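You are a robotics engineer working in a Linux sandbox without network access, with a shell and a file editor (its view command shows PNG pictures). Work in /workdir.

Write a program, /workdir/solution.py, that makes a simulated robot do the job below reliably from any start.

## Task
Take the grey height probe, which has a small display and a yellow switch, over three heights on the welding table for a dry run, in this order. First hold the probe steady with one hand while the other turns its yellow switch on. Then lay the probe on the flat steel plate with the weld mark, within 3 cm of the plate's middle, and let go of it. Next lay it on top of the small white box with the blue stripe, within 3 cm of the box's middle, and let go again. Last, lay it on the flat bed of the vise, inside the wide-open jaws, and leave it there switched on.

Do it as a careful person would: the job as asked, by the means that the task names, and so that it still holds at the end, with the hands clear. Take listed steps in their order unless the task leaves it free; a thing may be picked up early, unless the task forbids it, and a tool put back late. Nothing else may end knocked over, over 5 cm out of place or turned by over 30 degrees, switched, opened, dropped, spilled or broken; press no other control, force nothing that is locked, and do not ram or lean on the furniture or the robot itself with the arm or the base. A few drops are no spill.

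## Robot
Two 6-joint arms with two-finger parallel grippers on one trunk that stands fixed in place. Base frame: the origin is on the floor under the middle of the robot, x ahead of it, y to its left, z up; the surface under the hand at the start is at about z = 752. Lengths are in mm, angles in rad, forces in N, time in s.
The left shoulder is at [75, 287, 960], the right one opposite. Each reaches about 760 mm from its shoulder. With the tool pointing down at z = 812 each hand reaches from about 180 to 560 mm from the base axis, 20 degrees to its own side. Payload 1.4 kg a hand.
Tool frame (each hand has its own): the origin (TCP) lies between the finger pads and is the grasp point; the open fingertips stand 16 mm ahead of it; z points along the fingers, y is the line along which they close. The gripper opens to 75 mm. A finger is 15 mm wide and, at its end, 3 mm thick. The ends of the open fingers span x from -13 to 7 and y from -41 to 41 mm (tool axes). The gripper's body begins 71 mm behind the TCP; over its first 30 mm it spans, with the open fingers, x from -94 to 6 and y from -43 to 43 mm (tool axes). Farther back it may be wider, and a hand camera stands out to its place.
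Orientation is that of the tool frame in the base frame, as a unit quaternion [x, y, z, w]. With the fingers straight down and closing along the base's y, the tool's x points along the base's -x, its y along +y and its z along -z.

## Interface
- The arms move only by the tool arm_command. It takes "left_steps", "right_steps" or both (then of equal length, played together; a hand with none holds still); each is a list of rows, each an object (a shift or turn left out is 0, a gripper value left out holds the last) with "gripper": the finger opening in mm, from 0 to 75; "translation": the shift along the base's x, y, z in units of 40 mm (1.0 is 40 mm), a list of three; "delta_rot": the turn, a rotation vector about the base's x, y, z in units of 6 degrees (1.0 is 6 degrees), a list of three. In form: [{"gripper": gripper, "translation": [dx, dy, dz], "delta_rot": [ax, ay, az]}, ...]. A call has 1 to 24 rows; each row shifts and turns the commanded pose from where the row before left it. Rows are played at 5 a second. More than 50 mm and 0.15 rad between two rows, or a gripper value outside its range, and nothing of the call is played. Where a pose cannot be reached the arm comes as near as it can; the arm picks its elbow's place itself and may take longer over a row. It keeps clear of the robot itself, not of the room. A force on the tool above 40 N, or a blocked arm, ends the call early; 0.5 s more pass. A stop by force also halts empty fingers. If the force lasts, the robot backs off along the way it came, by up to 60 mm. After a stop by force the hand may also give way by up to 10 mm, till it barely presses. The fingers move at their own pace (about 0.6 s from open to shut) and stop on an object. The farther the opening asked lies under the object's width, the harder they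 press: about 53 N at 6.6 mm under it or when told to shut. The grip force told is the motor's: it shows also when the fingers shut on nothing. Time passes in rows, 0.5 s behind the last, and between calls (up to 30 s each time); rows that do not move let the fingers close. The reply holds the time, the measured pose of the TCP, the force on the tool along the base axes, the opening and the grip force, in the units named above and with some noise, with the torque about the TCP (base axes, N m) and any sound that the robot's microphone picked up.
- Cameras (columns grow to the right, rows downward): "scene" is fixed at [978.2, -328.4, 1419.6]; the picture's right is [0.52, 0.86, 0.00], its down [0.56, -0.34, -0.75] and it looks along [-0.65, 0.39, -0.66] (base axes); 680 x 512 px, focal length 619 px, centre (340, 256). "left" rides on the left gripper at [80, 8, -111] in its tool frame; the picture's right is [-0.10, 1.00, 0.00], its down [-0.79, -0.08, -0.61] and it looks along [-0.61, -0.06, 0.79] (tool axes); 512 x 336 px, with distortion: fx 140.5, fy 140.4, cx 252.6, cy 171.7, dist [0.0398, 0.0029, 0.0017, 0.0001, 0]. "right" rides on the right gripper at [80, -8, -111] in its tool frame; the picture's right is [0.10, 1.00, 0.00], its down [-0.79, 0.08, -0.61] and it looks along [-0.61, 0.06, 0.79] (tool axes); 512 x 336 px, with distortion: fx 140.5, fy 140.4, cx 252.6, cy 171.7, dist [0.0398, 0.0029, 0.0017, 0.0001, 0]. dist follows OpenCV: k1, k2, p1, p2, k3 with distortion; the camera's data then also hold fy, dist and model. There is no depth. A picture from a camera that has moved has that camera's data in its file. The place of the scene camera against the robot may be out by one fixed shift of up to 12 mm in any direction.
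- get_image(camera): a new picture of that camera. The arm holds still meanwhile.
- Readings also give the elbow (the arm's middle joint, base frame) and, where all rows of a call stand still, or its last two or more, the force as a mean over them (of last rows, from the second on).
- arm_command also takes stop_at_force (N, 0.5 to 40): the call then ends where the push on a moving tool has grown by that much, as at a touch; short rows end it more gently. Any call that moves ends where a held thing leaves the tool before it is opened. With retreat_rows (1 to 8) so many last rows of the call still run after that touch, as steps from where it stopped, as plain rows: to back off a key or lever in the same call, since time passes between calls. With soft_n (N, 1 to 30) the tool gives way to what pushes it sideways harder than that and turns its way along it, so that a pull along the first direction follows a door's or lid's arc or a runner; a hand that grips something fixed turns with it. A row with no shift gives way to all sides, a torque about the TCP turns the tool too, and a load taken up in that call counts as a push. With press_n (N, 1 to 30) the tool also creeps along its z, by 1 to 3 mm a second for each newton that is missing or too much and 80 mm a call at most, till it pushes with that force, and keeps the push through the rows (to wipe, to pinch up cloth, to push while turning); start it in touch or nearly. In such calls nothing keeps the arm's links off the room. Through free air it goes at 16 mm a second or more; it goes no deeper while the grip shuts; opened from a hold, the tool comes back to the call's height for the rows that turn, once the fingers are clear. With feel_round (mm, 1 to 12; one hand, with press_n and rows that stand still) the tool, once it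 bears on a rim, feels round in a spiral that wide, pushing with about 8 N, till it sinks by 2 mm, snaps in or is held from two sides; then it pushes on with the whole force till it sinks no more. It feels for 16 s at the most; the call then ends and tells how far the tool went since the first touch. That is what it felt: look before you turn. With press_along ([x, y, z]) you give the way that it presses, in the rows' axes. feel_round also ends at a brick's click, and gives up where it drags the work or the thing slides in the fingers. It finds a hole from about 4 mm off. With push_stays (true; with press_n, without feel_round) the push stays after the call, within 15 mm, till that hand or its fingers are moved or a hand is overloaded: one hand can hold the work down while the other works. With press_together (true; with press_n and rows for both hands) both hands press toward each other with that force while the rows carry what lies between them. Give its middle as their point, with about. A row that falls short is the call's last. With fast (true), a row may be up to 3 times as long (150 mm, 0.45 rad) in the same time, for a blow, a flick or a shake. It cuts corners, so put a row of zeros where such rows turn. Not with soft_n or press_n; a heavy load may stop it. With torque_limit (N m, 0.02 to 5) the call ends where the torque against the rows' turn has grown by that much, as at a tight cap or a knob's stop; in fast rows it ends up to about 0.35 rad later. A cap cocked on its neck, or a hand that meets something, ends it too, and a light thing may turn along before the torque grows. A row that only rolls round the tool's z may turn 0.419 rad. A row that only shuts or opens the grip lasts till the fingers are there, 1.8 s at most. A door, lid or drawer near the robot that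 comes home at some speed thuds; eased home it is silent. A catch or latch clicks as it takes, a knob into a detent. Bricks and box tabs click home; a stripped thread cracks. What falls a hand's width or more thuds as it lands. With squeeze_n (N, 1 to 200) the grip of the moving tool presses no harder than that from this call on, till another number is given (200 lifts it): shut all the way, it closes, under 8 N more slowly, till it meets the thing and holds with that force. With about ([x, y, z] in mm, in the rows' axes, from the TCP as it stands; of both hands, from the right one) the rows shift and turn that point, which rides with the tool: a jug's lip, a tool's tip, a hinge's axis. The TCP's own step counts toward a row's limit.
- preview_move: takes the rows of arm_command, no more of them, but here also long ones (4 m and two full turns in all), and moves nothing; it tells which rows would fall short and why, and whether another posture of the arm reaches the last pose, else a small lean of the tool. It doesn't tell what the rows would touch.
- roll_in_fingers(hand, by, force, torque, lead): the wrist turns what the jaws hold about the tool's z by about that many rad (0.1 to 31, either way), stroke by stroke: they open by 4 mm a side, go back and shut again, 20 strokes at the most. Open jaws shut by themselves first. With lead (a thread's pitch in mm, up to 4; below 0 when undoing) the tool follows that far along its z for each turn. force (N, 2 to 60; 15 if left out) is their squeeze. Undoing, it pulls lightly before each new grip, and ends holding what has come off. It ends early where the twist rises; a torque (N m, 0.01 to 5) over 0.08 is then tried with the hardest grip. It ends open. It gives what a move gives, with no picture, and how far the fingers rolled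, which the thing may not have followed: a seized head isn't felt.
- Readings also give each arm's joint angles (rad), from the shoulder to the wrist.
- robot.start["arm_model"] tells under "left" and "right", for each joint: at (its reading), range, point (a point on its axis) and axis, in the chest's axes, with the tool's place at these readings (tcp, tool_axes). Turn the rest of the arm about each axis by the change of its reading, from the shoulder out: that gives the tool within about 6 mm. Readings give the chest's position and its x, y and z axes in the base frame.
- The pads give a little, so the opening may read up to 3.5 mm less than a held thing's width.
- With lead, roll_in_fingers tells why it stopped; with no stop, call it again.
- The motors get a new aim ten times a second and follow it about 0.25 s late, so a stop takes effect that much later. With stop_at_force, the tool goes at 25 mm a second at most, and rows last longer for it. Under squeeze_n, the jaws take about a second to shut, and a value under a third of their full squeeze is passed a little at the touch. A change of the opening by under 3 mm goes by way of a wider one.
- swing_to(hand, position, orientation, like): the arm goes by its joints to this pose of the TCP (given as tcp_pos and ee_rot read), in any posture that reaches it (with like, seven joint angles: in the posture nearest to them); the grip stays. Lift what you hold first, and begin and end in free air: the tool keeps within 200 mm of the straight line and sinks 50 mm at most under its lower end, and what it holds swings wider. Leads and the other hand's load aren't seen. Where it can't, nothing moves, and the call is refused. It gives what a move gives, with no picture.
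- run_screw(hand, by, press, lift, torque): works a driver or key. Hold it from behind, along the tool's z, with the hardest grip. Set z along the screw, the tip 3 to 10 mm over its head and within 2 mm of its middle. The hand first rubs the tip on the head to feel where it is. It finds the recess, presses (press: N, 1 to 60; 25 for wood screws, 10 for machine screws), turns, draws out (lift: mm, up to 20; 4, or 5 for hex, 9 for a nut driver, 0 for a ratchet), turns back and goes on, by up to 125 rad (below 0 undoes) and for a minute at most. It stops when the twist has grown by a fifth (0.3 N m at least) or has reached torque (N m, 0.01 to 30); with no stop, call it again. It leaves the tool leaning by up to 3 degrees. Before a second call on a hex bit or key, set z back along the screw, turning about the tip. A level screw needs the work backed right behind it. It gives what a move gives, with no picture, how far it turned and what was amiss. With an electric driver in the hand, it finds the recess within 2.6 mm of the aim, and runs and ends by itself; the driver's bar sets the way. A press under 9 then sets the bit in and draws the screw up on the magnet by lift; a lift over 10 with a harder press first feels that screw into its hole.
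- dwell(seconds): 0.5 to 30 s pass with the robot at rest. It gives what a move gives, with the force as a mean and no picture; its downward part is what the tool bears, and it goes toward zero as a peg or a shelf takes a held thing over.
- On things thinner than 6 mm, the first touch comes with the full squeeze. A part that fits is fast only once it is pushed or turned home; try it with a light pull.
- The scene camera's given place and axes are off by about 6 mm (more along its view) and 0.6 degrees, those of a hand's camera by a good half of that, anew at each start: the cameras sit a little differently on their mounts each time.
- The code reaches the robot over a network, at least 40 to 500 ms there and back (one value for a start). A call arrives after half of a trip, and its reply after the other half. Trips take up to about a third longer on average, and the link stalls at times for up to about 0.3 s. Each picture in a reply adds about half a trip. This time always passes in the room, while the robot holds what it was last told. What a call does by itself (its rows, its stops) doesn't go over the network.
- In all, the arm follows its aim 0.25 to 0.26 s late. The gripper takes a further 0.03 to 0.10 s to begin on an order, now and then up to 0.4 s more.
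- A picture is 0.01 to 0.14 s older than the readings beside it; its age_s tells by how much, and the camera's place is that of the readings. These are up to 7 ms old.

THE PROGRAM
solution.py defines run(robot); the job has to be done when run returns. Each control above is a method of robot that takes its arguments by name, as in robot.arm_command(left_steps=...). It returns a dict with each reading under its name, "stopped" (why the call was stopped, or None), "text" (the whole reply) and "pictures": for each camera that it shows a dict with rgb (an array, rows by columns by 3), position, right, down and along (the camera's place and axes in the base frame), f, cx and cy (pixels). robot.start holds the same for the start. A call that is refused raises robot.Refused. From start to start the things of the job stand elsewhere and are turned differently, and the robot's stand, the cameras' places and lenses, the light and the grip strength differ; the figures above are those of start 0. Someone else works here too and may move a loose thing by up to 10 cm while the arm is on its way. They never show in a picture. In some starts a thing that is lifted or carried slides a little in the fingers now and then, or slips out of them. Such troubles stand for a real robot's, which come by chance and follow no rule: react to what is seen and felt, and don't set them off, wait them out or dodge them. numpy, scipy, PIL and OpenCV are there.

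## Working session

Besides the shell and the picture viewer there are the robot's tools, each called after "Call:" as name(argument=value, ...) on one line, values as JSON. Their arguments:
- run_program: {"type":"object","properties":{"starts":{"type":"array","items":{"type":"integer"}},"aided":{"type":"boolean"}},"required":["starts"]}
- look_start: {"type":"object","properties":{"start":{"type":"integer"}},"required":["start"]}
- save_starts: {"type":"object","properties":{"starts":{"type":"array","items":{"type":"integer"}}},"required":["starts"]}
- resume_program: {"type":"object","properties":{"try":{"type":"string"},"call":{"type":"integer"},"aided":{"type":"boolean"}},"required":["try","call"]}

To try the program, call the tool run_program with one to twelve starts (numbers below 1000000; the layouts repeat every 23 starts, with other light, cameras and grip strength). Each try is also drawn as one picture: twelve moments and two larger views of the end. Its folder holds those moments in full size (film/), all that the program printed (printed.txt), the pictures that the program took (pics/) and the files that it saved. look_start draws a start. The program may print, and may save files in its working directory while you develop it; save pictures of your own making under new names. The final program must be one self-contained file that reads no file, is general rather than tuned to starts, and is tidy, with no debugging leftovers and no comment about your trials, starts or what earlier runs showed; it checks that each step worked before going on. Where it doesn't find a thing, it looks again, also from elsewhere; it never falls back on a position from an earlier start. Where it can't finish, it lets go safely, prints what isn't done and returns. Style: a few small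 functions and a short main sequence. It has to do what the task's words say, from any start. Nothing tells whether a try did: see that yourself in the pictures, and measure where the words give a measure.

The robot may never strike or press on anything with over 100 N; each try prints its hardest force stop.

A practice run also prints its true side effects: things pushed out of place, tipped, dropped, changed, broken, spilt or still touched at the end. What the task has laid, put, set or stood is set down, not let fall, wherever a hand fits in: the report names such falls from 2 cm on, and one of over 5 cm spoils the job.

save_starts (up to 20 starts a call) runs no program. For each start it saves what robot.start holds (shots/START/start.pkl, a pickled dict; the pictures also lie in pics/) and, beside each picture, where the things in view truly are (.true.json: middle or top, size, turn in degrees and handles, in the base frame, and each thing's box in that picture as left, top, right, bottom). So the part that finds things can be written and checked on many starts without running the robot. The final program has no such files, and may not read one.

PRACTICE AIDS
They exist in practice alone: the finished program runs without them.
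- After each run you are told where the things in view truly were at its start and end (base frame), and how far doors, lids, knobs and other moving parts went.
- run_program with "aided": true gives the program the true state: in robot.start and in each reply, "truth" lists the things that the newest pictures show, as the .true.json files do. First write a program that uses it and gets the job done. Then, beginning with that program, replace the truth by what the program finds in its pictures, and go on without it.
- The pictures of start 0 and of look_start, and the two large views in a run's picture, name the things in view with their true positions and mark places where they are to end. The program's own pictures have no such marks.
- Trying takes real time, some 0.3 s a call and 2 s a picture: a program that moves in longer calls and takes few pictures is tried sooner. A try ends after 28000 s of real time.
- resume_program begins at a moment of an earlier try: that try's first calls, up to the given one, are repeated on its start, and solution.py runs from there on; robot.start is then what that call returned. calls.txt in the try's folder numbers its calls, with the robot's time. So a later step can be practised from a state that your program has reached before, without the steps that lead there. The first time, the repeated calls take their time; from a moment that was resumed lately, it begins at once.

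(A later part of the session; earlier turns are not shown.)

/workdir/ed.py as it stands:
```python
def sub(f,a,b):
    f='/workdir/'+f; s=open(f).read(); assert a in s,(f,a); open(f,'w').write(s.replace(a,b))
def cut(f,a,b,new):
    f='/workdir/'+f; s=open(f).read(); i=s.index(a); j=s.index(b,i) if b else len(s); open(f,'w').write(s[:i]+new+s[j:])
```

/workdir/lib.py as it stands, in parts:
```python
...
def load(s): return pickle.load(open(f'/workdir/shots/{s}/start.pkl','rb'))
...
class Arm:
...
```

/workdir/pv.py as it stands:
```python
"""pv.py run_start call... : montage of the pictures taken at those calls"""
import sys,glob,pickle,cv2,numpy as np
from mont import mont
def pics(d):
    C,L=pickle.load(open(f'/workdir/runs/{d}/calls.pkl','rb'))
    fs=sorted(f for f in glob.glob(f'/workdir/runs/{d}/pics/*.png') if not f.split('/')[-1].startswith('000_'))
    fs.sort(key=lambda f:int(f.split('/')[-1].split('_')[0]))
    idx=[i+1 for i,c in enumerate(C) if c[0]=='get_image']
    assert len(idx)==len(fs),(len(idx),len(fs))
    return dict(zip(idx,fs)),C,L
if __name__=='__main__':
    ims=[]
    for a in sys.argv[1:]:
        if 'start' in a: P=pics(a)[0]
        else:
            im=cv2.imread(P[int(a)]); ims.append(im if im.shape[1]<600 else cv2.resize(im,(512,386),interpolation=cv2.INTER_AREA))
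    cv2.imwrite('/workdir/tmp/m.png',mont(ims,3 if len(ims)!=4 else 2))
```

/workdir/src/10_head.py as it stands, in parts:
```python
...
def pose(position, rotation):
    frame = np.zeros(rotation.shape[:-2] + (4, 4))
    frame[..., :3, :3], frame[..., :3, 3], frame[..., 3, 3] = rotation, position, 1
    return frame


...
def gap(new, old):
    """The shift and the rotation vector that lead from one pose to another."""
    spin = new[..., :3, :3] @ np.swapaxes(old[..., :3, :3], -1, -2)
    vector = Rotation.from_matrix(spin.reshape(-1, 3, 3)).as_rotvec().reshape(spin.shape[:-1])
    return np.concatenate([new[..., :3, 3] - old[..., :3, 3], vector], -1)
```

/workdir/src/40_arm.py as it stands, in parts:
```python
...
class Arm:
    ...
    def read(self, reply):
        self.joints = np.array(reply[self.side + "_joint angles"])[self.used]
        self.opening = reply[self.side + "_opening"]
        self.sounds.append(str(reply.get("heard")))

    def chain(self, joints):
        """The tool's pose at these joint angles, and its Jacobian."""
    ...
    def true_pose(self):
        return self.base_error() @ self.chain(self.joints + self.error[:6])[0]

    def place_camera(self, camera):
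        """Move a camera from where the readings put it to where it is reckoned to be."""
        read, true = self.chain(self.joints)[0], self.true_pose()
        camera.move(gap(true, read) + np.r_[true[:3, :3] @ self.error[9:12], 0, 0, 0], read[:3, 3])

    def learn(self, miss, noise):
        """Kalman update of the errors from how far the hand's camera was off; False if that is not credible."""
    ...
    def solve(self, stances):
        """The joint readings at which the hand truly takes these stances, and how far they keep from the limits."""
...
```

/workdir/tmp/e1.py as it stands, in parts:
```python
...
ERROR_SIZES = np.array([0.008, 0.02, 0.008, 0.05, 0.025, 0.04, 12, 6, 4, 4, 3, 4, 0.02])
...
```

```bash
cd /workdir && cat > sd.py <<'EOF'
"""sd.py run_start a b hand: per-call readings in a set-down"""
import pickle,numpy as np,sys
np.set_printoptions(precision=1,suppress=True,linewidth=200)
C,_=pickle.load(open(f'runs/{sys.argv[1]}/calls.pkl','rb')); h=sys.argv[4]
for i in range(int(sys.argv[2]),int(sys.argv[3])):
    n,k,r=C[i]
    T={t['name']:t for t in r.get('truth') or []}
    p=T.get('laser height probe',{})
    st=k.get(h+'_steps',[])
    tr=sum((np.array(s.get('translation',[0,0,0]))*40 for s in st),np.zeros(3))
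    print(i+1,n,len(st),tr,'tcp',np.array(r.get(h+'_tcp_pos',[])),'F',np.array(r.get(h+'_force',[])),'q',np.round(np.array(r.get(h+'_joint angles',[]))*1000).astype(int),r.get(h+'_opening'),p.get('centre'),p.get('tilt'))
EOF
python3 sd.py 015_start33 208 226 left; grep -n "set_down" runs/015_start39/trace.txt | tail -1;  grep -n "set_down" runs/015_start34/trace.txt
```

```text
209 get_image 0 [0. 0. 0.] tcp [] F [] q [] None [649.0, -6.0, 860.0] 2
210 dwell 0 [0. 0. 0.] tcp [619.2 -13.6 879.8] F [-6.8  4.5 -0.9] q [ 592 1026    0  897  396 1979  379] 39.3 [649.0, -6.0, 860.0] 2
211 arm_command 1 [ 8.4 -1.2 -1.6] tcp [625.2 -16.6 877.7] F [ 1.  -1.2 -0.3] q [ 592 1042    0  890  360 1986  368] 39.3 [656.0, -8.0, 858.0] 0
212 arm_command 1 [  2.5   0.9 -11. ] tcp [630.8 -14.7 863.1] F [-3.   1.6  0.8] q [ 585 1066    0  911  304 1986  367] 39.3 [661.0, -7.0, 844.0] 1
213 arm_command 1 [-2.7 -1.2  4.1] tcp [628.5 -14.5 860.5] F [ 6.3 -3.9 -2.1] q [ 586 1066    0  916  305 1986  367] 39.3 [659.0, -6.0, 841.0] 0
214 arm_command 1 [-1.4 -1.2  6.2] tcp [626.3 -15.1 859.7] F [ 7.9 -5.7 -2.5] q [ 590 1065    0  916  316 1986  367] 39.3 [657.0, -5.0, 839.0] 1
215 arm_command 1 [1.3 0.1 7.3] tcp [627.  -14.  863.8] F [12.1 -8.7 -3.7] q [ 586 1059    0  911  326 1986  368] 39.3 [657.0, -4.0, 843.0] 1
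216 arm_command 1 [ 0.2 -0.1 -4. ] tcp [627.5 -14.9 864.3] F [11.4 -9.  -2.9] q [ 588 1058    0  916  314 1986  368] 39.3 [658.0, -5.0, 843.0] 0
217 arm_command 1 [ 0.2 -0.1 -4. ] tcp [627.3 -14.6 860.7] F [ 9.2 -6.  -2.2] q [ 588 1059    0  930  300 1986  368] 39.3 [658.0, -5.0, 840.0] 0
218 arm_command 1 [ 0.2 -0.1 -4. ] tcp [628.5 -14.6 860.2] F [ 8.9 -5.5 -1.5] q [ 586 1059    0  934  288 1986  368] 39.3 [659.0, -6.0, 840.0] 0
219 arm_command 1 [ 0.2 -0.1 -4. ] tcp [627.9 -14.6 857.9] F [ 4.5 -2.6 -1.6] q [ 586 1061    0  942  281 1986  368] 39.3 [659.0, -5.0, 838.0] 0
220 arm_command 1 [ 0.2 -0.1 -4. ] tcp [629.  -14.5 856.4] F [ 4.7 -4.2 -2.5] q [ 586 1061    0  949  265 1986  368] 39.3 [659.0, -6.0, 837.0] 1
221 arm_command 1 [ 0.2 -0.1 -4. ] tcp [629.2 -14.9 855.7] F [-12.9   8.4  -1.5] q [ 586 1063    0  953  258 1986  367] 39.3 [660.0, -6.0, 837.0] 1
222 arm_command 1 [ 0.2 -0.1 -4. ] tcp [629.6 -15.6 856.1] F [-0.4 -0.3 -0.2] q [ 586 1063    0  953  255 1986  368] 39.3 [661.0, -7.0, 837.0] 1
223 arm_command 1 [ 0.2 -0.1 -4. ] tcp [631.4 -16.3 856.4] F [ 0.8 -1.2  1. ] q [ 586 1065    0  955  243 1986  368] 39.3 [662.0, -8.0, 838.0] 2
224 arm_command 1 [-0.8  0.5 18. ] tcp [627.1 -12.4 853.3] F [ 2.6 -1.7 -3.2] q [ 585 1061    0  955  274 1986  367] 39.3 [657.0, -4.0, 833.0] 0
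225 arm_command 3 [0. 0. 0.] tcp [629.9 -14.4 857.7] F [ 1.  -0.5 -2. ] q [ 586 1059    0  953  258 1988  368] 55.6 [657.0, -4.0, 817.0] 0
226 arm_command 1 [-2.3 -1.   7.9] tcp [631.9 -16.1 873. ] F [-4.2  2.4 -1.8] q [ 585 1047    0  922  290 1986  368] 55.6 [657.0, -4.0, 817.0] 0
139:      #188 set_down  right [556. -54. 832. 180.   0.]
50:      #45 set_down  left [360.  -20.  782.  -90.  751.7]
136:      #150 set_down  right [ 362.3 -224.2  794.   102.   110.9]
161:      #188 set_down  right [ 514.1 -226.6  832.    83.5    0.1]
252:      #275 set_down  right [ 641.5 -158.5  832.     0.    89.7]
```

```bash
cd /workdir && cat > sdall.py <<'EOF'
"""sdall.py runs...: all set-downs: true gap, Fz"""
import pickle,numpy as np,sys,glob,re
for run in sys.argv[1:]:
  for d in sorted(glob.glob(f'runs/{run}_start*')):
    C,_=pickle.load(open(d+'/calls.pkl','rb')); L=open(d+'/trace.txt').read().split('\n')
    for j,l in enumerate(L):
        m=re.search(r'#(\d+) set_down +(\w+) \[ *([-\d.]+) +([-\d.]+) +([-\d.]+)',l)
        if not m: continue
        h=m[2]; z=float(m[5])-15
        a=int(re.search(r'#(\d+)',L[j+1])[1]); 
        b=next((int(re.search(r'#(\d+)',x)[1]) for x in L[j+2:] if x.strip().startswith('#') and '!!' not in x),a)
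        out=[]; P=None
        for i in range(a-1,b):
            n,k,r=C[i]
            for t in r.get('truth') or []:
                if t['name']=='laser height probe': P=t
            if P is None or h+'_force' not in r: continue
            out.append(f"{P['centre'][2]-z:.0f}/{r[h+'_force'][2]:.0f}")
        print(d[14:],h[0],f'{float(m[3]):.0f}',' '.join(out))
EOF
python3 sdall.py 015
```

```text
26 l 480 27/-1 21/0 19/0 14/-0 9/-1 5/-1 2/0 0/2 0/3 0/1
26 l 420 30/-2 30/1 29/2 25/1 20/0 17/1 13/-0 9/0 5/1 1/0 1/3 1/5 1/-2
26 l 373 26/-2 24/0 20/0 16/-0 13/0 8/-2 4/0 1/-0 1/4 1/5 1/2
26 r 365 26/-2 24/-1 21/3 17/1 13/0 9/0 5/0 2/0 0/2 0/7 0/2
26 r 596 25/0 21/0 17/0 12/0 9/-0 5/0 1/2 0/1 0/2 0/0
27 l 460 27/-0 25/0 21/1 18/0 13/1 10/0 5/1 1/-0 0/1 0/4 0/0
27 l 400 31/-2 31/-0 30/0 24/-0 21/1 17/1 13/-1 9/0 5/-0 1/1 0/4 0/6 0/-2
27 l 316 27/-3 26/-3 25/-2 23/-1 22/0 19/-0 16/0 11/1 7/1 2/0 1/2 1/3 1/-3
27 r 376 30/-1 30/-0 28/-1 25/-0 22/0 18/-0 14/-0 10/-0 6/2 2/-1 1/2 1/4 1/-2
27 r 549 27/-1 27/0 21/-0 18/0 16/1 12/1 9/1 4/1 2/1 0/1 0/4 0/6 0/1
28 l 380 31/-2 31/-1 28/1 23/0 20/-0 16/-0 11/0 8/2 4/1 1/2 0/4 0/7 0/-1
28 l 264 29/-1 28/-0 26/0 22/1 18/0 14/1 9/1 5/1 1/1 1/4 0/4 0/-3
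28 r 238 30/-0 28/0 23/1 19/0 15/1 11/-0 8/0 4/1 0/2 0/8 0/12 0/2
28 r 523 27/-0 24/-2 24/1 21/1 16/-0 11/0 8/0 3/1 1/0 0/2 0/-0
29 l 420 25/-1 21/1 18/0 15/1 10/1 6/1 3/0 0/1 0/3 0/7 0/1
29 l 336 26/-3 24/-2 22/-1 21/-2 19/-0 18/1 12/0 9/-1 4/0 1/0 1/3 1/3 2/-3
29 r 371 29/-3 27/-1 25/1 21/-0 17/-0 11/-0 8/2 4/1 1/2 1/5 0/10 0/0
29 r 560 25/-2 24/-1 20/-1 19/-0 16/-1 13/-2 12/-1 8/-1 6/-0 4/0 3/-0 2/4 3/-4
31 l 480 31/-1 29/-1 25/-1 22/0 18/2 14/-0 11/1 7/-0 2/1 1/2 1/3 1/5 1/1
31 l 380 32/-3 31/0 30/1 25/-0 22/1 17/1 14/2 9/-0 6/1 2/-0 1/3 1/6 1/-2
31 l 320 29/0 26/0 22/-0 17/0 14/-0 9/0 5/-0 1/0 0/2 0/5 0/2
31 l 360 27/-1 27/-1 26/-0 22/0 18/0 14/1 10/0 6/-0 3/-0 1/1 1/4 1/8 1/-3
31 l 400 27/0 25/-0 21/0 18/-1 14/1 9/0 5/-0 2/-1 0/2 0/4 0/0
31 l 440 28/-0 25/1 20/1 15/0 12/1 8/0 4/-0 0/2 0/2 0/6 0/1
32 l 360 32/-2 31/0 29/0 25/0 21/0 17/1 12/0 9/0 4/1 1/2 0/4 0/8 0/-2
32 l 344 30/-0 27/-1 23/0 19/-0 15/1 11/0 7/0 3/1 0/2 0/4 0/0
32 r 398 30/-1 28/-0 26/0 21/1 17/0 12/0 9/1 6/1 1/0 0/2 0/4 0/-0
32 l 586 30/-1 31/1 27/0 24/0 19/0 15/2 12/0 7/1 4/2 1/1 2/1 2/4 2/-1
33 l 320 24/0 21/2 15/1 11/1 7/-1 4/2 1/1 0/3 0/5 0/3
33 r 450 30/-0 28/0 25/1 21/-1 17/0 14/1 10/1 6/0 1/1 0/2 0/4 0/1
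33 r 458 30/-2 27/0 22/-0 20/0 15/0 11/1 7/0 4/1 0/1 0/3 0/5 0/1
33 l 658 26/-4 26/-3 23/-2 23/-2 21/-2 20/-2 20/-2 20/-0 21/1 16/-3
33 r 650 29/-4 29/-2 30/-1 32/-0 31/-1 31/2 30/0 26/1 23/-0 17/2 8/-0 7/0 5/-2 2/1 2/1
33 r 657 31/-2 31/-3 33/-1 35/-1 37/-0 37/0 32/-0 28/2 24/1 20/0 17/0 10/0 7/1 2/1 2/1 2/3 0/-5
33 l 650 29/1 24/1 21/1 15/1 13/1 8/1 3/-0 1/0 1/2 1/3 1/-2
34 l 360 30/0 28/0 23/1 20/0 16/0 11/1 8/1 3/1 0/2 0/3 0/5 0/0
34 r 362 26/-3 24/-1 23/-1 20/2 16/1 12/0 8/0 5/2 5/4 5/8 5/12 5/-1
34 r 514 31/-2 29/-1 26/0 22/-0 16/1 13/0 9/0 7/-1 2/-1 0/2 0/4 0/6 0/1
34 r 642 25/-3 25/-0 23/-1 22/-0 16/-1 15/0 13/-0 10/-1 10/-1 9/-0 6/0 5/1 4/2 6/-3
35 l 420 24/-0 20/1 17/0 13/1 9/-0 5/1 3/2 3/3 3/6 3/3
35 l 322 27/-0 24/-1 23/1 19/0 16/0 12/1 7/1 3/-0 0/2 0/2 0/3 0/1
35 r 297 28/-1 26/0 24/-0 19/0 16/1 12/0 8/0 3/1 1/2 1/5 1/7 1/0
35 l 630 29/-2 28/0 24/-1 20/-0 17/1 12/1 9/0 3/1 2/-0 0/0 1/1 1/3 1/-1
36 l 500 28/-0 26/0 23/-0 18/1 15/0 11/1 7/-0 2/1 2/4 2/3 2/0
36 l 310 25/-4 24/-3 22/-0 22/0 19/-0 15/0 11/-0 6/1 2/0 1/3 1/5 1/-2
36 r 395 30/-2 29/-2 26/-2 24/-1 22/-0 20/0 16/1 12/0 7/0 3/-0 1/2 1/3 1/5 1/-3
36 l 649 29/-1 27/1 22/-0 19/0 15/-0 12/1 9/0 1/0 0/0 0/1 0/-0
39 l 500 26/-4 26/-3 23/-0 22/-1 20/-1 19/1 17/-1 12/0 9/-0 5/1 1/0 1/2 1/3 1/-2
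39 l 264 28/-1 27/-1 23/0 20/-0 15/1 11/-0 8/0 4/-1 0/1 0/3 0/3 0/-1
39 r 374 29/-1 27/-1 24/-0 19/0 15/1 11/-0 7/1 3/-0 0/1 0/4 0/6 0/2
39 r 556 26/-4 24/-2 24/-1 21/0 19/-1 16/-2 14/-1 10/-1 4/-2 4/-0 4/-0 9/-2
40 l 400 29/-0 30/0 28/4 23/0 20/2 17/2 12/2 9/1 5/2 1/1 2/6 2/4 1/-6
40 r 332 29/-3 27/-2 26/0 23/-0 18/-1 14/1 10/1 6/-0 2/-0 1/2 1/6 1/0
40 r 435 27/-2 26/-1 23/-0 22/-1 19/-0 18/0 13/0 10/-0 6/0 2/-1 2/2 1/3 2/-2
40 r 643 25/-1 23/-0 19/-0 18/1 15/0 9/1 8/1 2/0 0/0 0/2 1/2 1/-1
```

```bash
cd /workdir && cat armfit.py | head -80; cat regdata.py | head -40; ls -t tmp | head -20
```

```text
exec(open('ds.py').read())
from scipy.optimize import minimize
import collections
D=[x for x in pickle.load(open('tmp/reg.pkl','rb')) if x.get('ok')]
class R: start=load(0)
A={h:Arm(R,h) for h in('left','right')}
for a in A.values(): a.start=a.joints
by=collections.defaultdict(list)
for x in D:
    a=A[x['h']]; F,J=a.chain(x['q']); true=pose(*x['cam']); true[:2,3]-=wrap(x['corner']-[23,20],50)*0
    T=true@np.linalg.inv(pose(*x['raw']))@F; y=gap(T,F)
    # linearise about the mid pose
    by[x['d'],x['h']].append(dict(x,F=F,J=J,y=y))
G=[]
for k,v in by.items():
    a=A[k[1]]; e=np.linalg.lstsq(np.vstack([x['J']*np.repeat([1,200],3)[:,None] for x in v]),np.concatenate([x['y']*np.repeat([1,200],3) for x in v]),rcond=None)[0]
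    rows=[]
    for x in v:
        F,J=a.chain(x['q']+e); T=pose(*x['cam'])@np.linalg.inv(pose(*x['raw']))@x['F']; y=gap(T,F)+J@e
        wrist=F[:3,3]-F[:3,2]*130-F[:3,0]*44; Jw=J[2]+np.cross(J[3:].T,wrist-F[:3,3])[:,2]
        Js=a.chain(a.start)[1]; Jv=a.chain(a.solve(np.array([400,np.sign(a.base[1])*150,800,0,0.]))[0])[1]; top=np.repeat([1,0],3)[:,None]
        f=dict(off=J,offs=J-Js*top,offw=J-Jv*top,tip=(np.r_[np.cross([0,1,0],F[:3,3]-a.base),0,1,0]-J[:,1])[:,None],base=np.eye(6,3),mount=np.eye(6,3)@F[:3,:3],mrot=np.eye(6,3,-3)@F[:3,:3],sag=J*Jw/300*[0,1,1,1,0,0]+J*J[2]/300*[0,0,0,0,1,1],back=J*x['dirs'],gear=J*(x['q']-[0,.6,1.4,.8,1.57,0]),
               brot=np.vstack([np.cross(np.eye(3),F[:3,3]-a.base).T,np.eye(3)]),load=J*J[2]/300*(36<x['op']<43),sgn=J*np.tanh(Jw/20))
        rows.append((y,f,x['c']))
    G.append(rows)
pickle.dump(G,open('tmp/G.pkl','wb'))
def fit(names,shared=()):
    sizes=[G[0][0][1][n].shape[1] for n in names]; ns=sum(G[0][0][1][n].shape[1] for n in shared)
    data=[(np.concatenate([r[0] for r in g]),np.vstack([np.hstack([r[1][n] for n in names]) for r in g]),np.vstack([np.hstack([r[1][n] for n in shared]+[np.zeros((6,0))]) for r in g]),__import__('scipy.linalg').linalg.block_diag(*[r[2] for r in g]),__import__('scipy.linalg').linalg.block_diag(*[r[1]['off'] for r in g])) for g in G]
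    s0=np.concatenate([np.full(k,3. if n in('base','mount') else .02 if n[:3] in('off','tip') else .006) for n,k in zip(names,sizes)]); w=np.tile(np.repeat([1,200],3),60)
    def nll(p,out=False):
        sd=s0*np.exp(p[:-9]); n=np.exp(p[-9:]); tot=0; H=np.eye(ns)*1e-6; b=np.zeros(ns); Ks=[]
        for y,X,S,C,JJ in data:
            m=len(y)//6; K=(X*sd**2)@X.T+n[0]**2*C+np.diag(np.tile(np.repeat([.5*n[1],.003*n[2]],3),m)**2)+(JJ*np.tile(.002*n[3:],m)**2)@JJ.T
            Lc=np.linalg.cholesky(K); z=__import__('scipy.linalg').linalg.solve_triangular(Lc,np.c_[y,S],lower=True); Ks.append((Lc,z)); H+=z[:,1:].T@z[:,1:]; b+=z[:,1:].T@z[:,0]
        th=np.linalg.solve(H,b) if ns else np.zeros(0); inn=[]
        for Lc,z in Ks:
            r=z[:,0]-z[:,1:]@th; tot+=.5*r@r+np.log(np.diag(Lc)).sum()
            inn.append([np.linalg.norm((Lc[i:i+6,i:i+6]@r[i:i+6])[:3]) for i in range(0,len(r),6)])
        if out: return sd,n,th,inn
        return tot+.05*p@p
    r=minimize(nll,np.zeros(len(s0)+9),method='L-BFGS-B',options=dict(maxiter=60)); sd,n,th,inn=nll(r.x,True)
    np.set_printoptions(precision=3)
    print(names,shared,f'nll {r.fun:.0f}','2nd',np.percentile([i[1] for i in inn],[50,90]).round(1),'3-4',np.percentile(sum((i[2:4] for i in inn),[]),[50,90]).round(1),'later',np.percentile(sum((i[4:] for i in inn),[]),[50,90,99]).round(1)); print('   sd',sd,'noise',n.round(1),'shared',th,flush=True)
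if __name__=='__main__':
    from multiprocessing import Pool
    B=['off','base','mount']
    with Pool(2) as p: p.starmap(fit,[(['offs','base','mount','mrot','brot'],),(['offw','base','mount','mrot','brot'],),(['offs','base','mount'],),(['offs','base','mount','tip'],),(['offs','base','mount','tip','mrot'],),(['offw','base','mount','tip'],)],1)
"""collect (joints, registered camera pose, read camera pose, cov) for each hand picture"""
exec(open('ds.py').read())
import json
from pv import pics
from multiprocessing import Pool
def one(d):
    P,C,L=pics(d); st=load(int(d.split('start')[1])) if int(d.split('start')[1])<100 else None
    class R: start=st
    pic=lambda f:dict(rgb=cv2.imread(f)[...,::-1],**json.load(open(f[:-3]+'json')))
    class RB:
        start=st
        def get_image(s,camera): return {'pictures':{camera:pic(P[s.i])}}
        def dwell(s,seconds): raise StopIteration
    r=RB(); cell=Cell(r); r.i=1; cell.overview(); out=[]; dirs={h:np.zeros(6) for h in('left','right')}
    for i,(n,k,rep) in enumerate(C,1):
        h='left' if 'left_steps' in k else 'right' if 'right_steps' in k else k.get('camera')
        if n=='arm_command':
            a=getattr(cell,h); old=a.joints; a.read(rep); dj=a.joints-old; dirs[h]=np.where(np.abs(dj)>0.01,np.sign(dj),dirs[h])
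        if n=='dwell':
            for a in cell.arms: a.read(rep)
        if n=='get_image' and h!='scene':
            a=getattr(cell,h); r.i=i; rec={}; L0=a.learn; e0=a.error.copy(); tip=a.true_pose()
            def learn(m,c): rec.update(m=m,c=c,ok=L0(m,c)); return rec['ok']
            a.learn=learn
            try: cam=cell.look(a)
            except StopIteration: cam=None
            del a.learn
            raw=Camera(pic(P[i]))
            out.append(dict(d=d,i=i,h=h,q=a.joints,op=a.opening,dirs=dirs[h],raw=(raw.pos,raw.axes),cam=cam and (cam.pos,cam.axes),tip=tip,corner=cell.corner,**rec))
    return out
with Pool(2) as p: D=sum(p.map(one,[d[5:] for d in sorted(glob.glob('runs/01[235]_start*'))]),[])
pickle.dump(D,open('tmp/reg.pkl','wb'))
import collections
by=collections.defaultdict(list)
for x in D: by[x['d'],x['h']].append(x)
for k,v in by.items():
    if k[0].startswith('015'): print(k[0][9:],k[1][0],' '.join('x' if 'm' not in x else f"{np.linalg.norm(x['m'][:3]):.0f}"+('' if x['ok'] else '!') for x in v))
q.py
e1.py
G.pkl
sceneerr.pkl
reg.pkl
m.png
hover.pkl
a.txt
b.txt
disp.pkl
bodypts.pkl
dbg.py
cand44.pkl
cand65.pkl
cand34.pkl
cand62.pkl
cand2.pkl
cand49.pkl
cal65.pkl
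cal62.pkl
```

```bash
cd /workdir && cat tmp/q.py; echo ------; cat tmp/e1.py; echo -----; cat ds.py
```

```text
exec(open('ds.py').read())
import collections
src=''.join(open(f).read() for f in sorted(glob.glob('/workdir/src/[0-9]*.py')))
D=[x for x in pickle.load(open('tmp/reg.pkl','rb')) if x.get('ok')]
by=collections.defaultdict(list)
for x in D: by[x['d'],x['h']].append(x)
class R: start=load(0)
np.set_printoptions(precision=1)
g={}; exec(src.replace('        if miss @ weight @ miss > 60','        self.m2 = miss @ weight @ miss\n        if self.m2 > 600'),g)
for k,v in by.items():
    arm=g['Arm'](R,k[1])
    for n,x in enumerate(v):
        arm.joints=x['q']; c=g['Camera'].__new__(g['Camera']); c.pos,c.axes=x['raw']; arm.place_camera(c); tip=arm.true_pose()
        m=gap(pose(*x['cam'])@np.linalg.inv(pose(c.pos,c.axes))@tip,tip); arm.learn(m,x['c'])
        if arm.m2>14 or n>1 and np.linalg.norm(m[:3])>7.5: print(k[0],k[1][0],x['i'],n,f'm2 {arm.m2:.0f}',m[:3],m[3:]/DEG,'sd',np.sqrt(np.diag(x['c']))[:3],(stance_of(tip)/[1,1,1,DEG,DEG]).round(),f"J3 {x['q'][2]:.2f} op{x['op']:.0f}")
------
from ed import *
sub('src/20_cam.py',"    return change, np.linalg.pinv","    return np.r_[wrap(change[:2], PITCH), change[2:]], np.linalg.pinv")
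sub('src/40_arm.py','''        self.error = np.zeros(12)  # six joint offsets, a shift of the arm's base and one of its camera
        self.doubt = np.diag([0.015, 0.02, 0.03, 0.035, 0.035, 0.05, 5, 5, 2, 2, 2, 2]) ** 2
''','''        self.error, self.doubt = np.zeros(13), np.diag(ERROR_SIZES ** 2)
''')
sub('src/40_arm.py','''

def between(''','''# The errors of an arm's readings: six joint offsets, a shift of its base, one of its camera, and the base's pitch.
ERROR_SIZES = np.array([0.008, 0.02, 0.008, 0.05, 0.025, 0.04, 12, 6, 4, 4, 3, 4, 0.02])


def between(''')
sub('src/40_arm.py','''    def true_pose(self):
        frame = self.chain(self.joints + self.error[:6])[0]
        return pose(frame[:3, 3] + self.error[6:9], frame[:3, :3])
''','''    def base_error(self):
        pitch = turn(np.array([0, self.error[12], 0]))
        return pose(self.base + self.error[6:9] - pitch @ self.base, pitch)

    def true_pose(self):
        return self.base_error() @ self.chain(self.joints + self.error[:6])[0]
''')
sub('src/40_arm.py','self.error[9:], 0, 0, 0]','self.error[9:12], 0, 0, 0]')
sub('src/40_arm.py','''        slope = np.c_[slope, np.eye(6, 3), np.eye(6, 3) @ frame[:3, :3]]
        doubt = self.doubt + np.diag([0.001] * 3 + [0.004] * 3 + [0.7] * 3 + [0] * 3) ** 2
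        weight = np.linalg.inv(slope @ doubt @ slope.T + 4 * noise + np.diag([0.5] * 3 + [0.003] * 3) ** 2)
''','''        pitch = np.r_[np.cross([0, 1, 0], frame[:3, 3] - self.base), 0, 1, 0]
        slope = np.c_[slope, np.eye(6, 3), np.eye(6, 3) @ frame[:3, :3], pitch]
        doubt = self.doubt + np.diag([0.001] * 6 + [0.4] * 3 + [0] * 4) ** 2
        weight = np.linalg.inv(slope @ doubt @ slope.T + 4 * noise + np.diag([0.7] * 3 + [0.003] * 3) ** 2)
''')
sub('src/40_arm.py',"tool_pose(stances - np.r_[self.error[6:9], 0, 0]), np","np.linalg.inv(self.base_error()) @ tool_pose(stances), np")
sub('dev.py',"s.error[9:]","s.error[9:12]")
-----
"""datasets: calibrated cameras with truth"""
import sys,time,glob,pickle,os
from lib import load,truth
exec(''.join(open(f).read() for f in sorted(glob.glob('/workdir/src/[0-9]*.py'))))
np.set_printoptions(precision=2,suppress=True,linewidth=200)
NM={'probe':'laser height probe','plate':'weld test plate','box':'nozzle box','vise':'vise bed','guard':'clear spatter guard'}
def things_of(T,corner):
    out={}
    for k,n in NM.items():
        if n not in T: continue
        t=T[n]; p=np.array(t.get('centre',t.get('top')),float)+np.r_[wrap(corner-[23,20],50),0]; y=t['yaw']*DEG
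        if k=='vise': p=p+[0,-13.5,0]; y+=np.pi
        if k=='guard': p=p-17*heading(y+np.pi/2)
        p[2]=p[2]+15 if k=='probe' else KINDS[k].top; out[k]=Thing(p,y,t.get('tilt') or 0)
    return out
def mark_holes(c,corner):
    spots=spot_holes(c,*((WORK_AREA,600) if c.name=='scene' else (c.pos+[100,0,0],400)))
    for h in spots[np.hypot(*wrap(spots[:,:2]-corner,PITCH).T)<3.5]: c.mark(h+lattice((-4,4),(-4,4),(0,0)),HOLE)
def run_cases(d):
    """yields (call, kind, believed things, true things, cameras, reply)"""
    from pv import pics
    P,C,L=pics(d); T={}; Ts=[]
    for c in C:
        for t in c[2].get('truth') or []: T[t['name']]=t
        Ts.append(dict(T))
    cam=Camera(dict(rgb=cv2.imread(P[1])[...,::-1],**__import__('json').load(open(P[1][:-3]+'json'))))
    corner=-fit_grid(cam,spot_holes(cam,WORK_AREA,600),cam.pos,0,2*DEG,24)[0][:2]
    for call,kind,things,cams in L:
        cs=[]
        for c in cams:
            o=Camera.__new__(Camera); o.__dict__.update(c); o.rgb=np.ascontiguousarray(cv2.imread(P[c['rgb'][0]])[...,::-1]); o.name=c['rgb'][1]
            o.marks=cv2.imdecode(c['marks'],0) if 'marks' in c else np.unpackbits(c['clear'])[:o.rgb.shape[0]*o.rgb.shape[1]].reshape(o.rgb.shape[:2]); cs.append(o)
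            if 'clear' in c: mark_holes(o,corner)
        yield call,kind,{a:Thing(*b) for a,b in things.items()},things_of({**Ts[-1],**Ts[call-1]},corner),cs,C[call-1][2]
def start_case(s):
    f=f'/workdir/tmp/cal{s}.pkl'; st=load(s); cams=[Camera(st['pictures'][n]) for n in('scene','left','right')]; corner=np.array([23,20.])
    if not os.path.exists(f):
        fits=[fit_grid(cams[0],spot_holes(cams[0],WORK_AREA,600),cams[0].pos,corner,2*DEG,24)]
        for c,h in zip(cams[1:],('left','right')):
            tip=np.array(st[h+'_tcp_pos']); fits.append(fit_grid(c,spot_holes(c,tip,350),tip,corner,9*DEG,15))
        pickle.dump(fits,open(f,'wb'))
    fits=pickle.load(open(f,'rb')); out=[]; T={}
    for k in range(s%23,100,23): T={**truth(k),**T}
    for c,h,fit in zip(cams,('scene','left','right'),fits):
        if fit is None or h!='scene' and np.abs(fit[0][:3]).max()>22: continue
        if h!='scene':
            tip=pose(np.array(st[h+'_tcp_pos']),Rotation.from_quat(st[h+'_ee_rot']).as_matrix())
            for side in (1,-1): c.mark(carried(tip,np.vstack([finger_points(75),finger_points(63)])*[1,side,1]),HIDDEN)
        c.move(fit[0],c.pos if h=='scene' else np.array(st[h+'_tcp_pos'])); c.name=h; out.append(c); mark_holes(c,corner)
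    return things_of(T,corner),out
```

```bash
cd /workdir && OMP_NUM_THREADS=1 python3 - <<'EOF'
exec(open('ds.py').read())
import collections
src=''.join(open(f).read() for f in sorted(glob.glob('/workdir/src/[0-9]*.py')))
D=[x for x in pickle.load(open('tmp/reg.pkl','rb')) if x.get('ok')]
by=collections.defaultdict(list)
for x in D: by[x['d'],x['h']].append(x)
class R: start=load(0)
print('sd of registrations',np.percentile([np.sqrt(np.diag(x['c']))[:3].max() for x in D],[10,50,75,90,97]))
for mult in (4,9,16,30):
    g={}; exec(src.replace('4 * noise',f'{mult} * noise').replace('        if miss @ weight @ miss > 60','        self.m2 = miss @ weight @ miss\n        if self.m2 > 600'),g)
    inn=[];m2=[]
    for k,v in by.items():
        arm=g['Arm'](R,k[1])
        for n,x in enumerate(v):
            arm.joints=x['q']; c=g['Camera'].__new__(g['Camera']); c.pos,c.axes=x['raw']; arm.place_camera(c); tip=arm.true_pose()
            m=gap(pose(*x['cam'])@np.linalg.inv(pose(c.pos,c.axes))@tip,tip); arm.learn(m,x['c']); m2.append(arm.m2)
            if n>2 and np.sqrt(np.diag(x['c']))[:3].max()<.6: inn.append(np.linalg.norm(m[:3]))
    print(mult,np.percentile(inn,[50,90,99,100]),np.percentile(m2,[50,90,99,100]))
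# view sets
arm=Arm(R,'left')
tests=np.array([(650,0,824,0,.87),(450,-50,786,1.0,0),(350,90,808,-.5,.73),(690,124,774,0,.87),(400,200,774,-1.5,.3),(300,0,774,-1.2,.6)])
def H(st):
    q=arm.solve(np.array(st,float))[0]; F,J=arm.chain(q)
    return np.c_[J,np.eye(6,3),np.eye(6,3)@F[:3,:3],np.r_[np.cross([0,1,0],F[:3,3]-arm.base),0,1,0]]
def sd(views):
    P=np.diag(ERROR_SIZES**2); R_=np.diag([1.]*3+[.004]*3)**2
    for v in views:
        h=H(v); P=P+np.diag([0.001]*6+[0.4]*3+[0]*4)**2; K=P@h.T@np.linalg.inv(h@P@h.T+R_); P=P-K@h@P
    out=[]
    for t in tests:
        h=H(t); h[:,9:12]=0; out.append(np.sqrt(np.trace((h@P@h.T)[:3,:3])))
    return np.array(out),np.array([arm.solve(np.array(v,float))[1] for v in views])
V0=(410,160,945,-.2,.4);X=(420,130,930,-1.4,.7);Y=(420,230,930,.8,.1);Z=(540,140,930,0,.85);U=(330,200,930,-1.2,-.2);V1=(560,120,930,-.3,.55)
for n in ('V0','V0,X,Y','V0,X,Y,Z','V0,X,Y,Z,U','V0,X,Y,V1,U','V0,X,Y,V1','V0,X,Z,U','V0,Z,X,U,Y'): print(n,*sd(eval('['+n+']')))
EOF
```

```text
sd of registrations [0.35 0.47 0.57 0.76 1.13]
4 [1.4  2.87 5.07 9.33] [ 2.9   7.36 19.24 48.67]
9 [ 1.45  2.93  5.24 10.12] [ 2.23  5.77 14.95 31.45]
16 [ 1.49  2.91  5.39 11.01] [ 1.74  4.94 12.18 22.27]
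30 [ 1.55  3.14  5.63 12.26] [ 1.26  4.09 10.28 14.29]
V0 [8.16 7.78 6.24 8.39 6.51 6.89] [0.73]
V0,X,Y [4.9  4.78 3.84 4.91 3.58 4.49] [0.73 0.79 0.37]
V0,X,Y,Z [3.26 3.3  3.15 3.31 2.58 3.64] [0.73 0.79 0.37 1.24]
V0,X,Y,Z,U [2.93 2.79 2.71 3.   2.14 3.01] [0.73 0.79 0.37 1.24 0.25]
V0,X,Y,V1,U [2.96 2.83 2.82 3.01 2.33 3.18] [0.73 0.79 0.37 0.63 0.25]
V0,X,Y,V1 [3.9  3.93 3.58 3.92 3.24 4.1 ] [0.73 0.79 0.37 0.63]
V0,X,Z,U [3.33 3.2  2.94 3.39 2.42 3.33] [0.73 0.79 1.24 0.25]
V0,Z,X,U,Y [2.99 2.87 2.83 2.99 2.15 3.18] [0.73 1.24 0.79 0.25 0.37]
```

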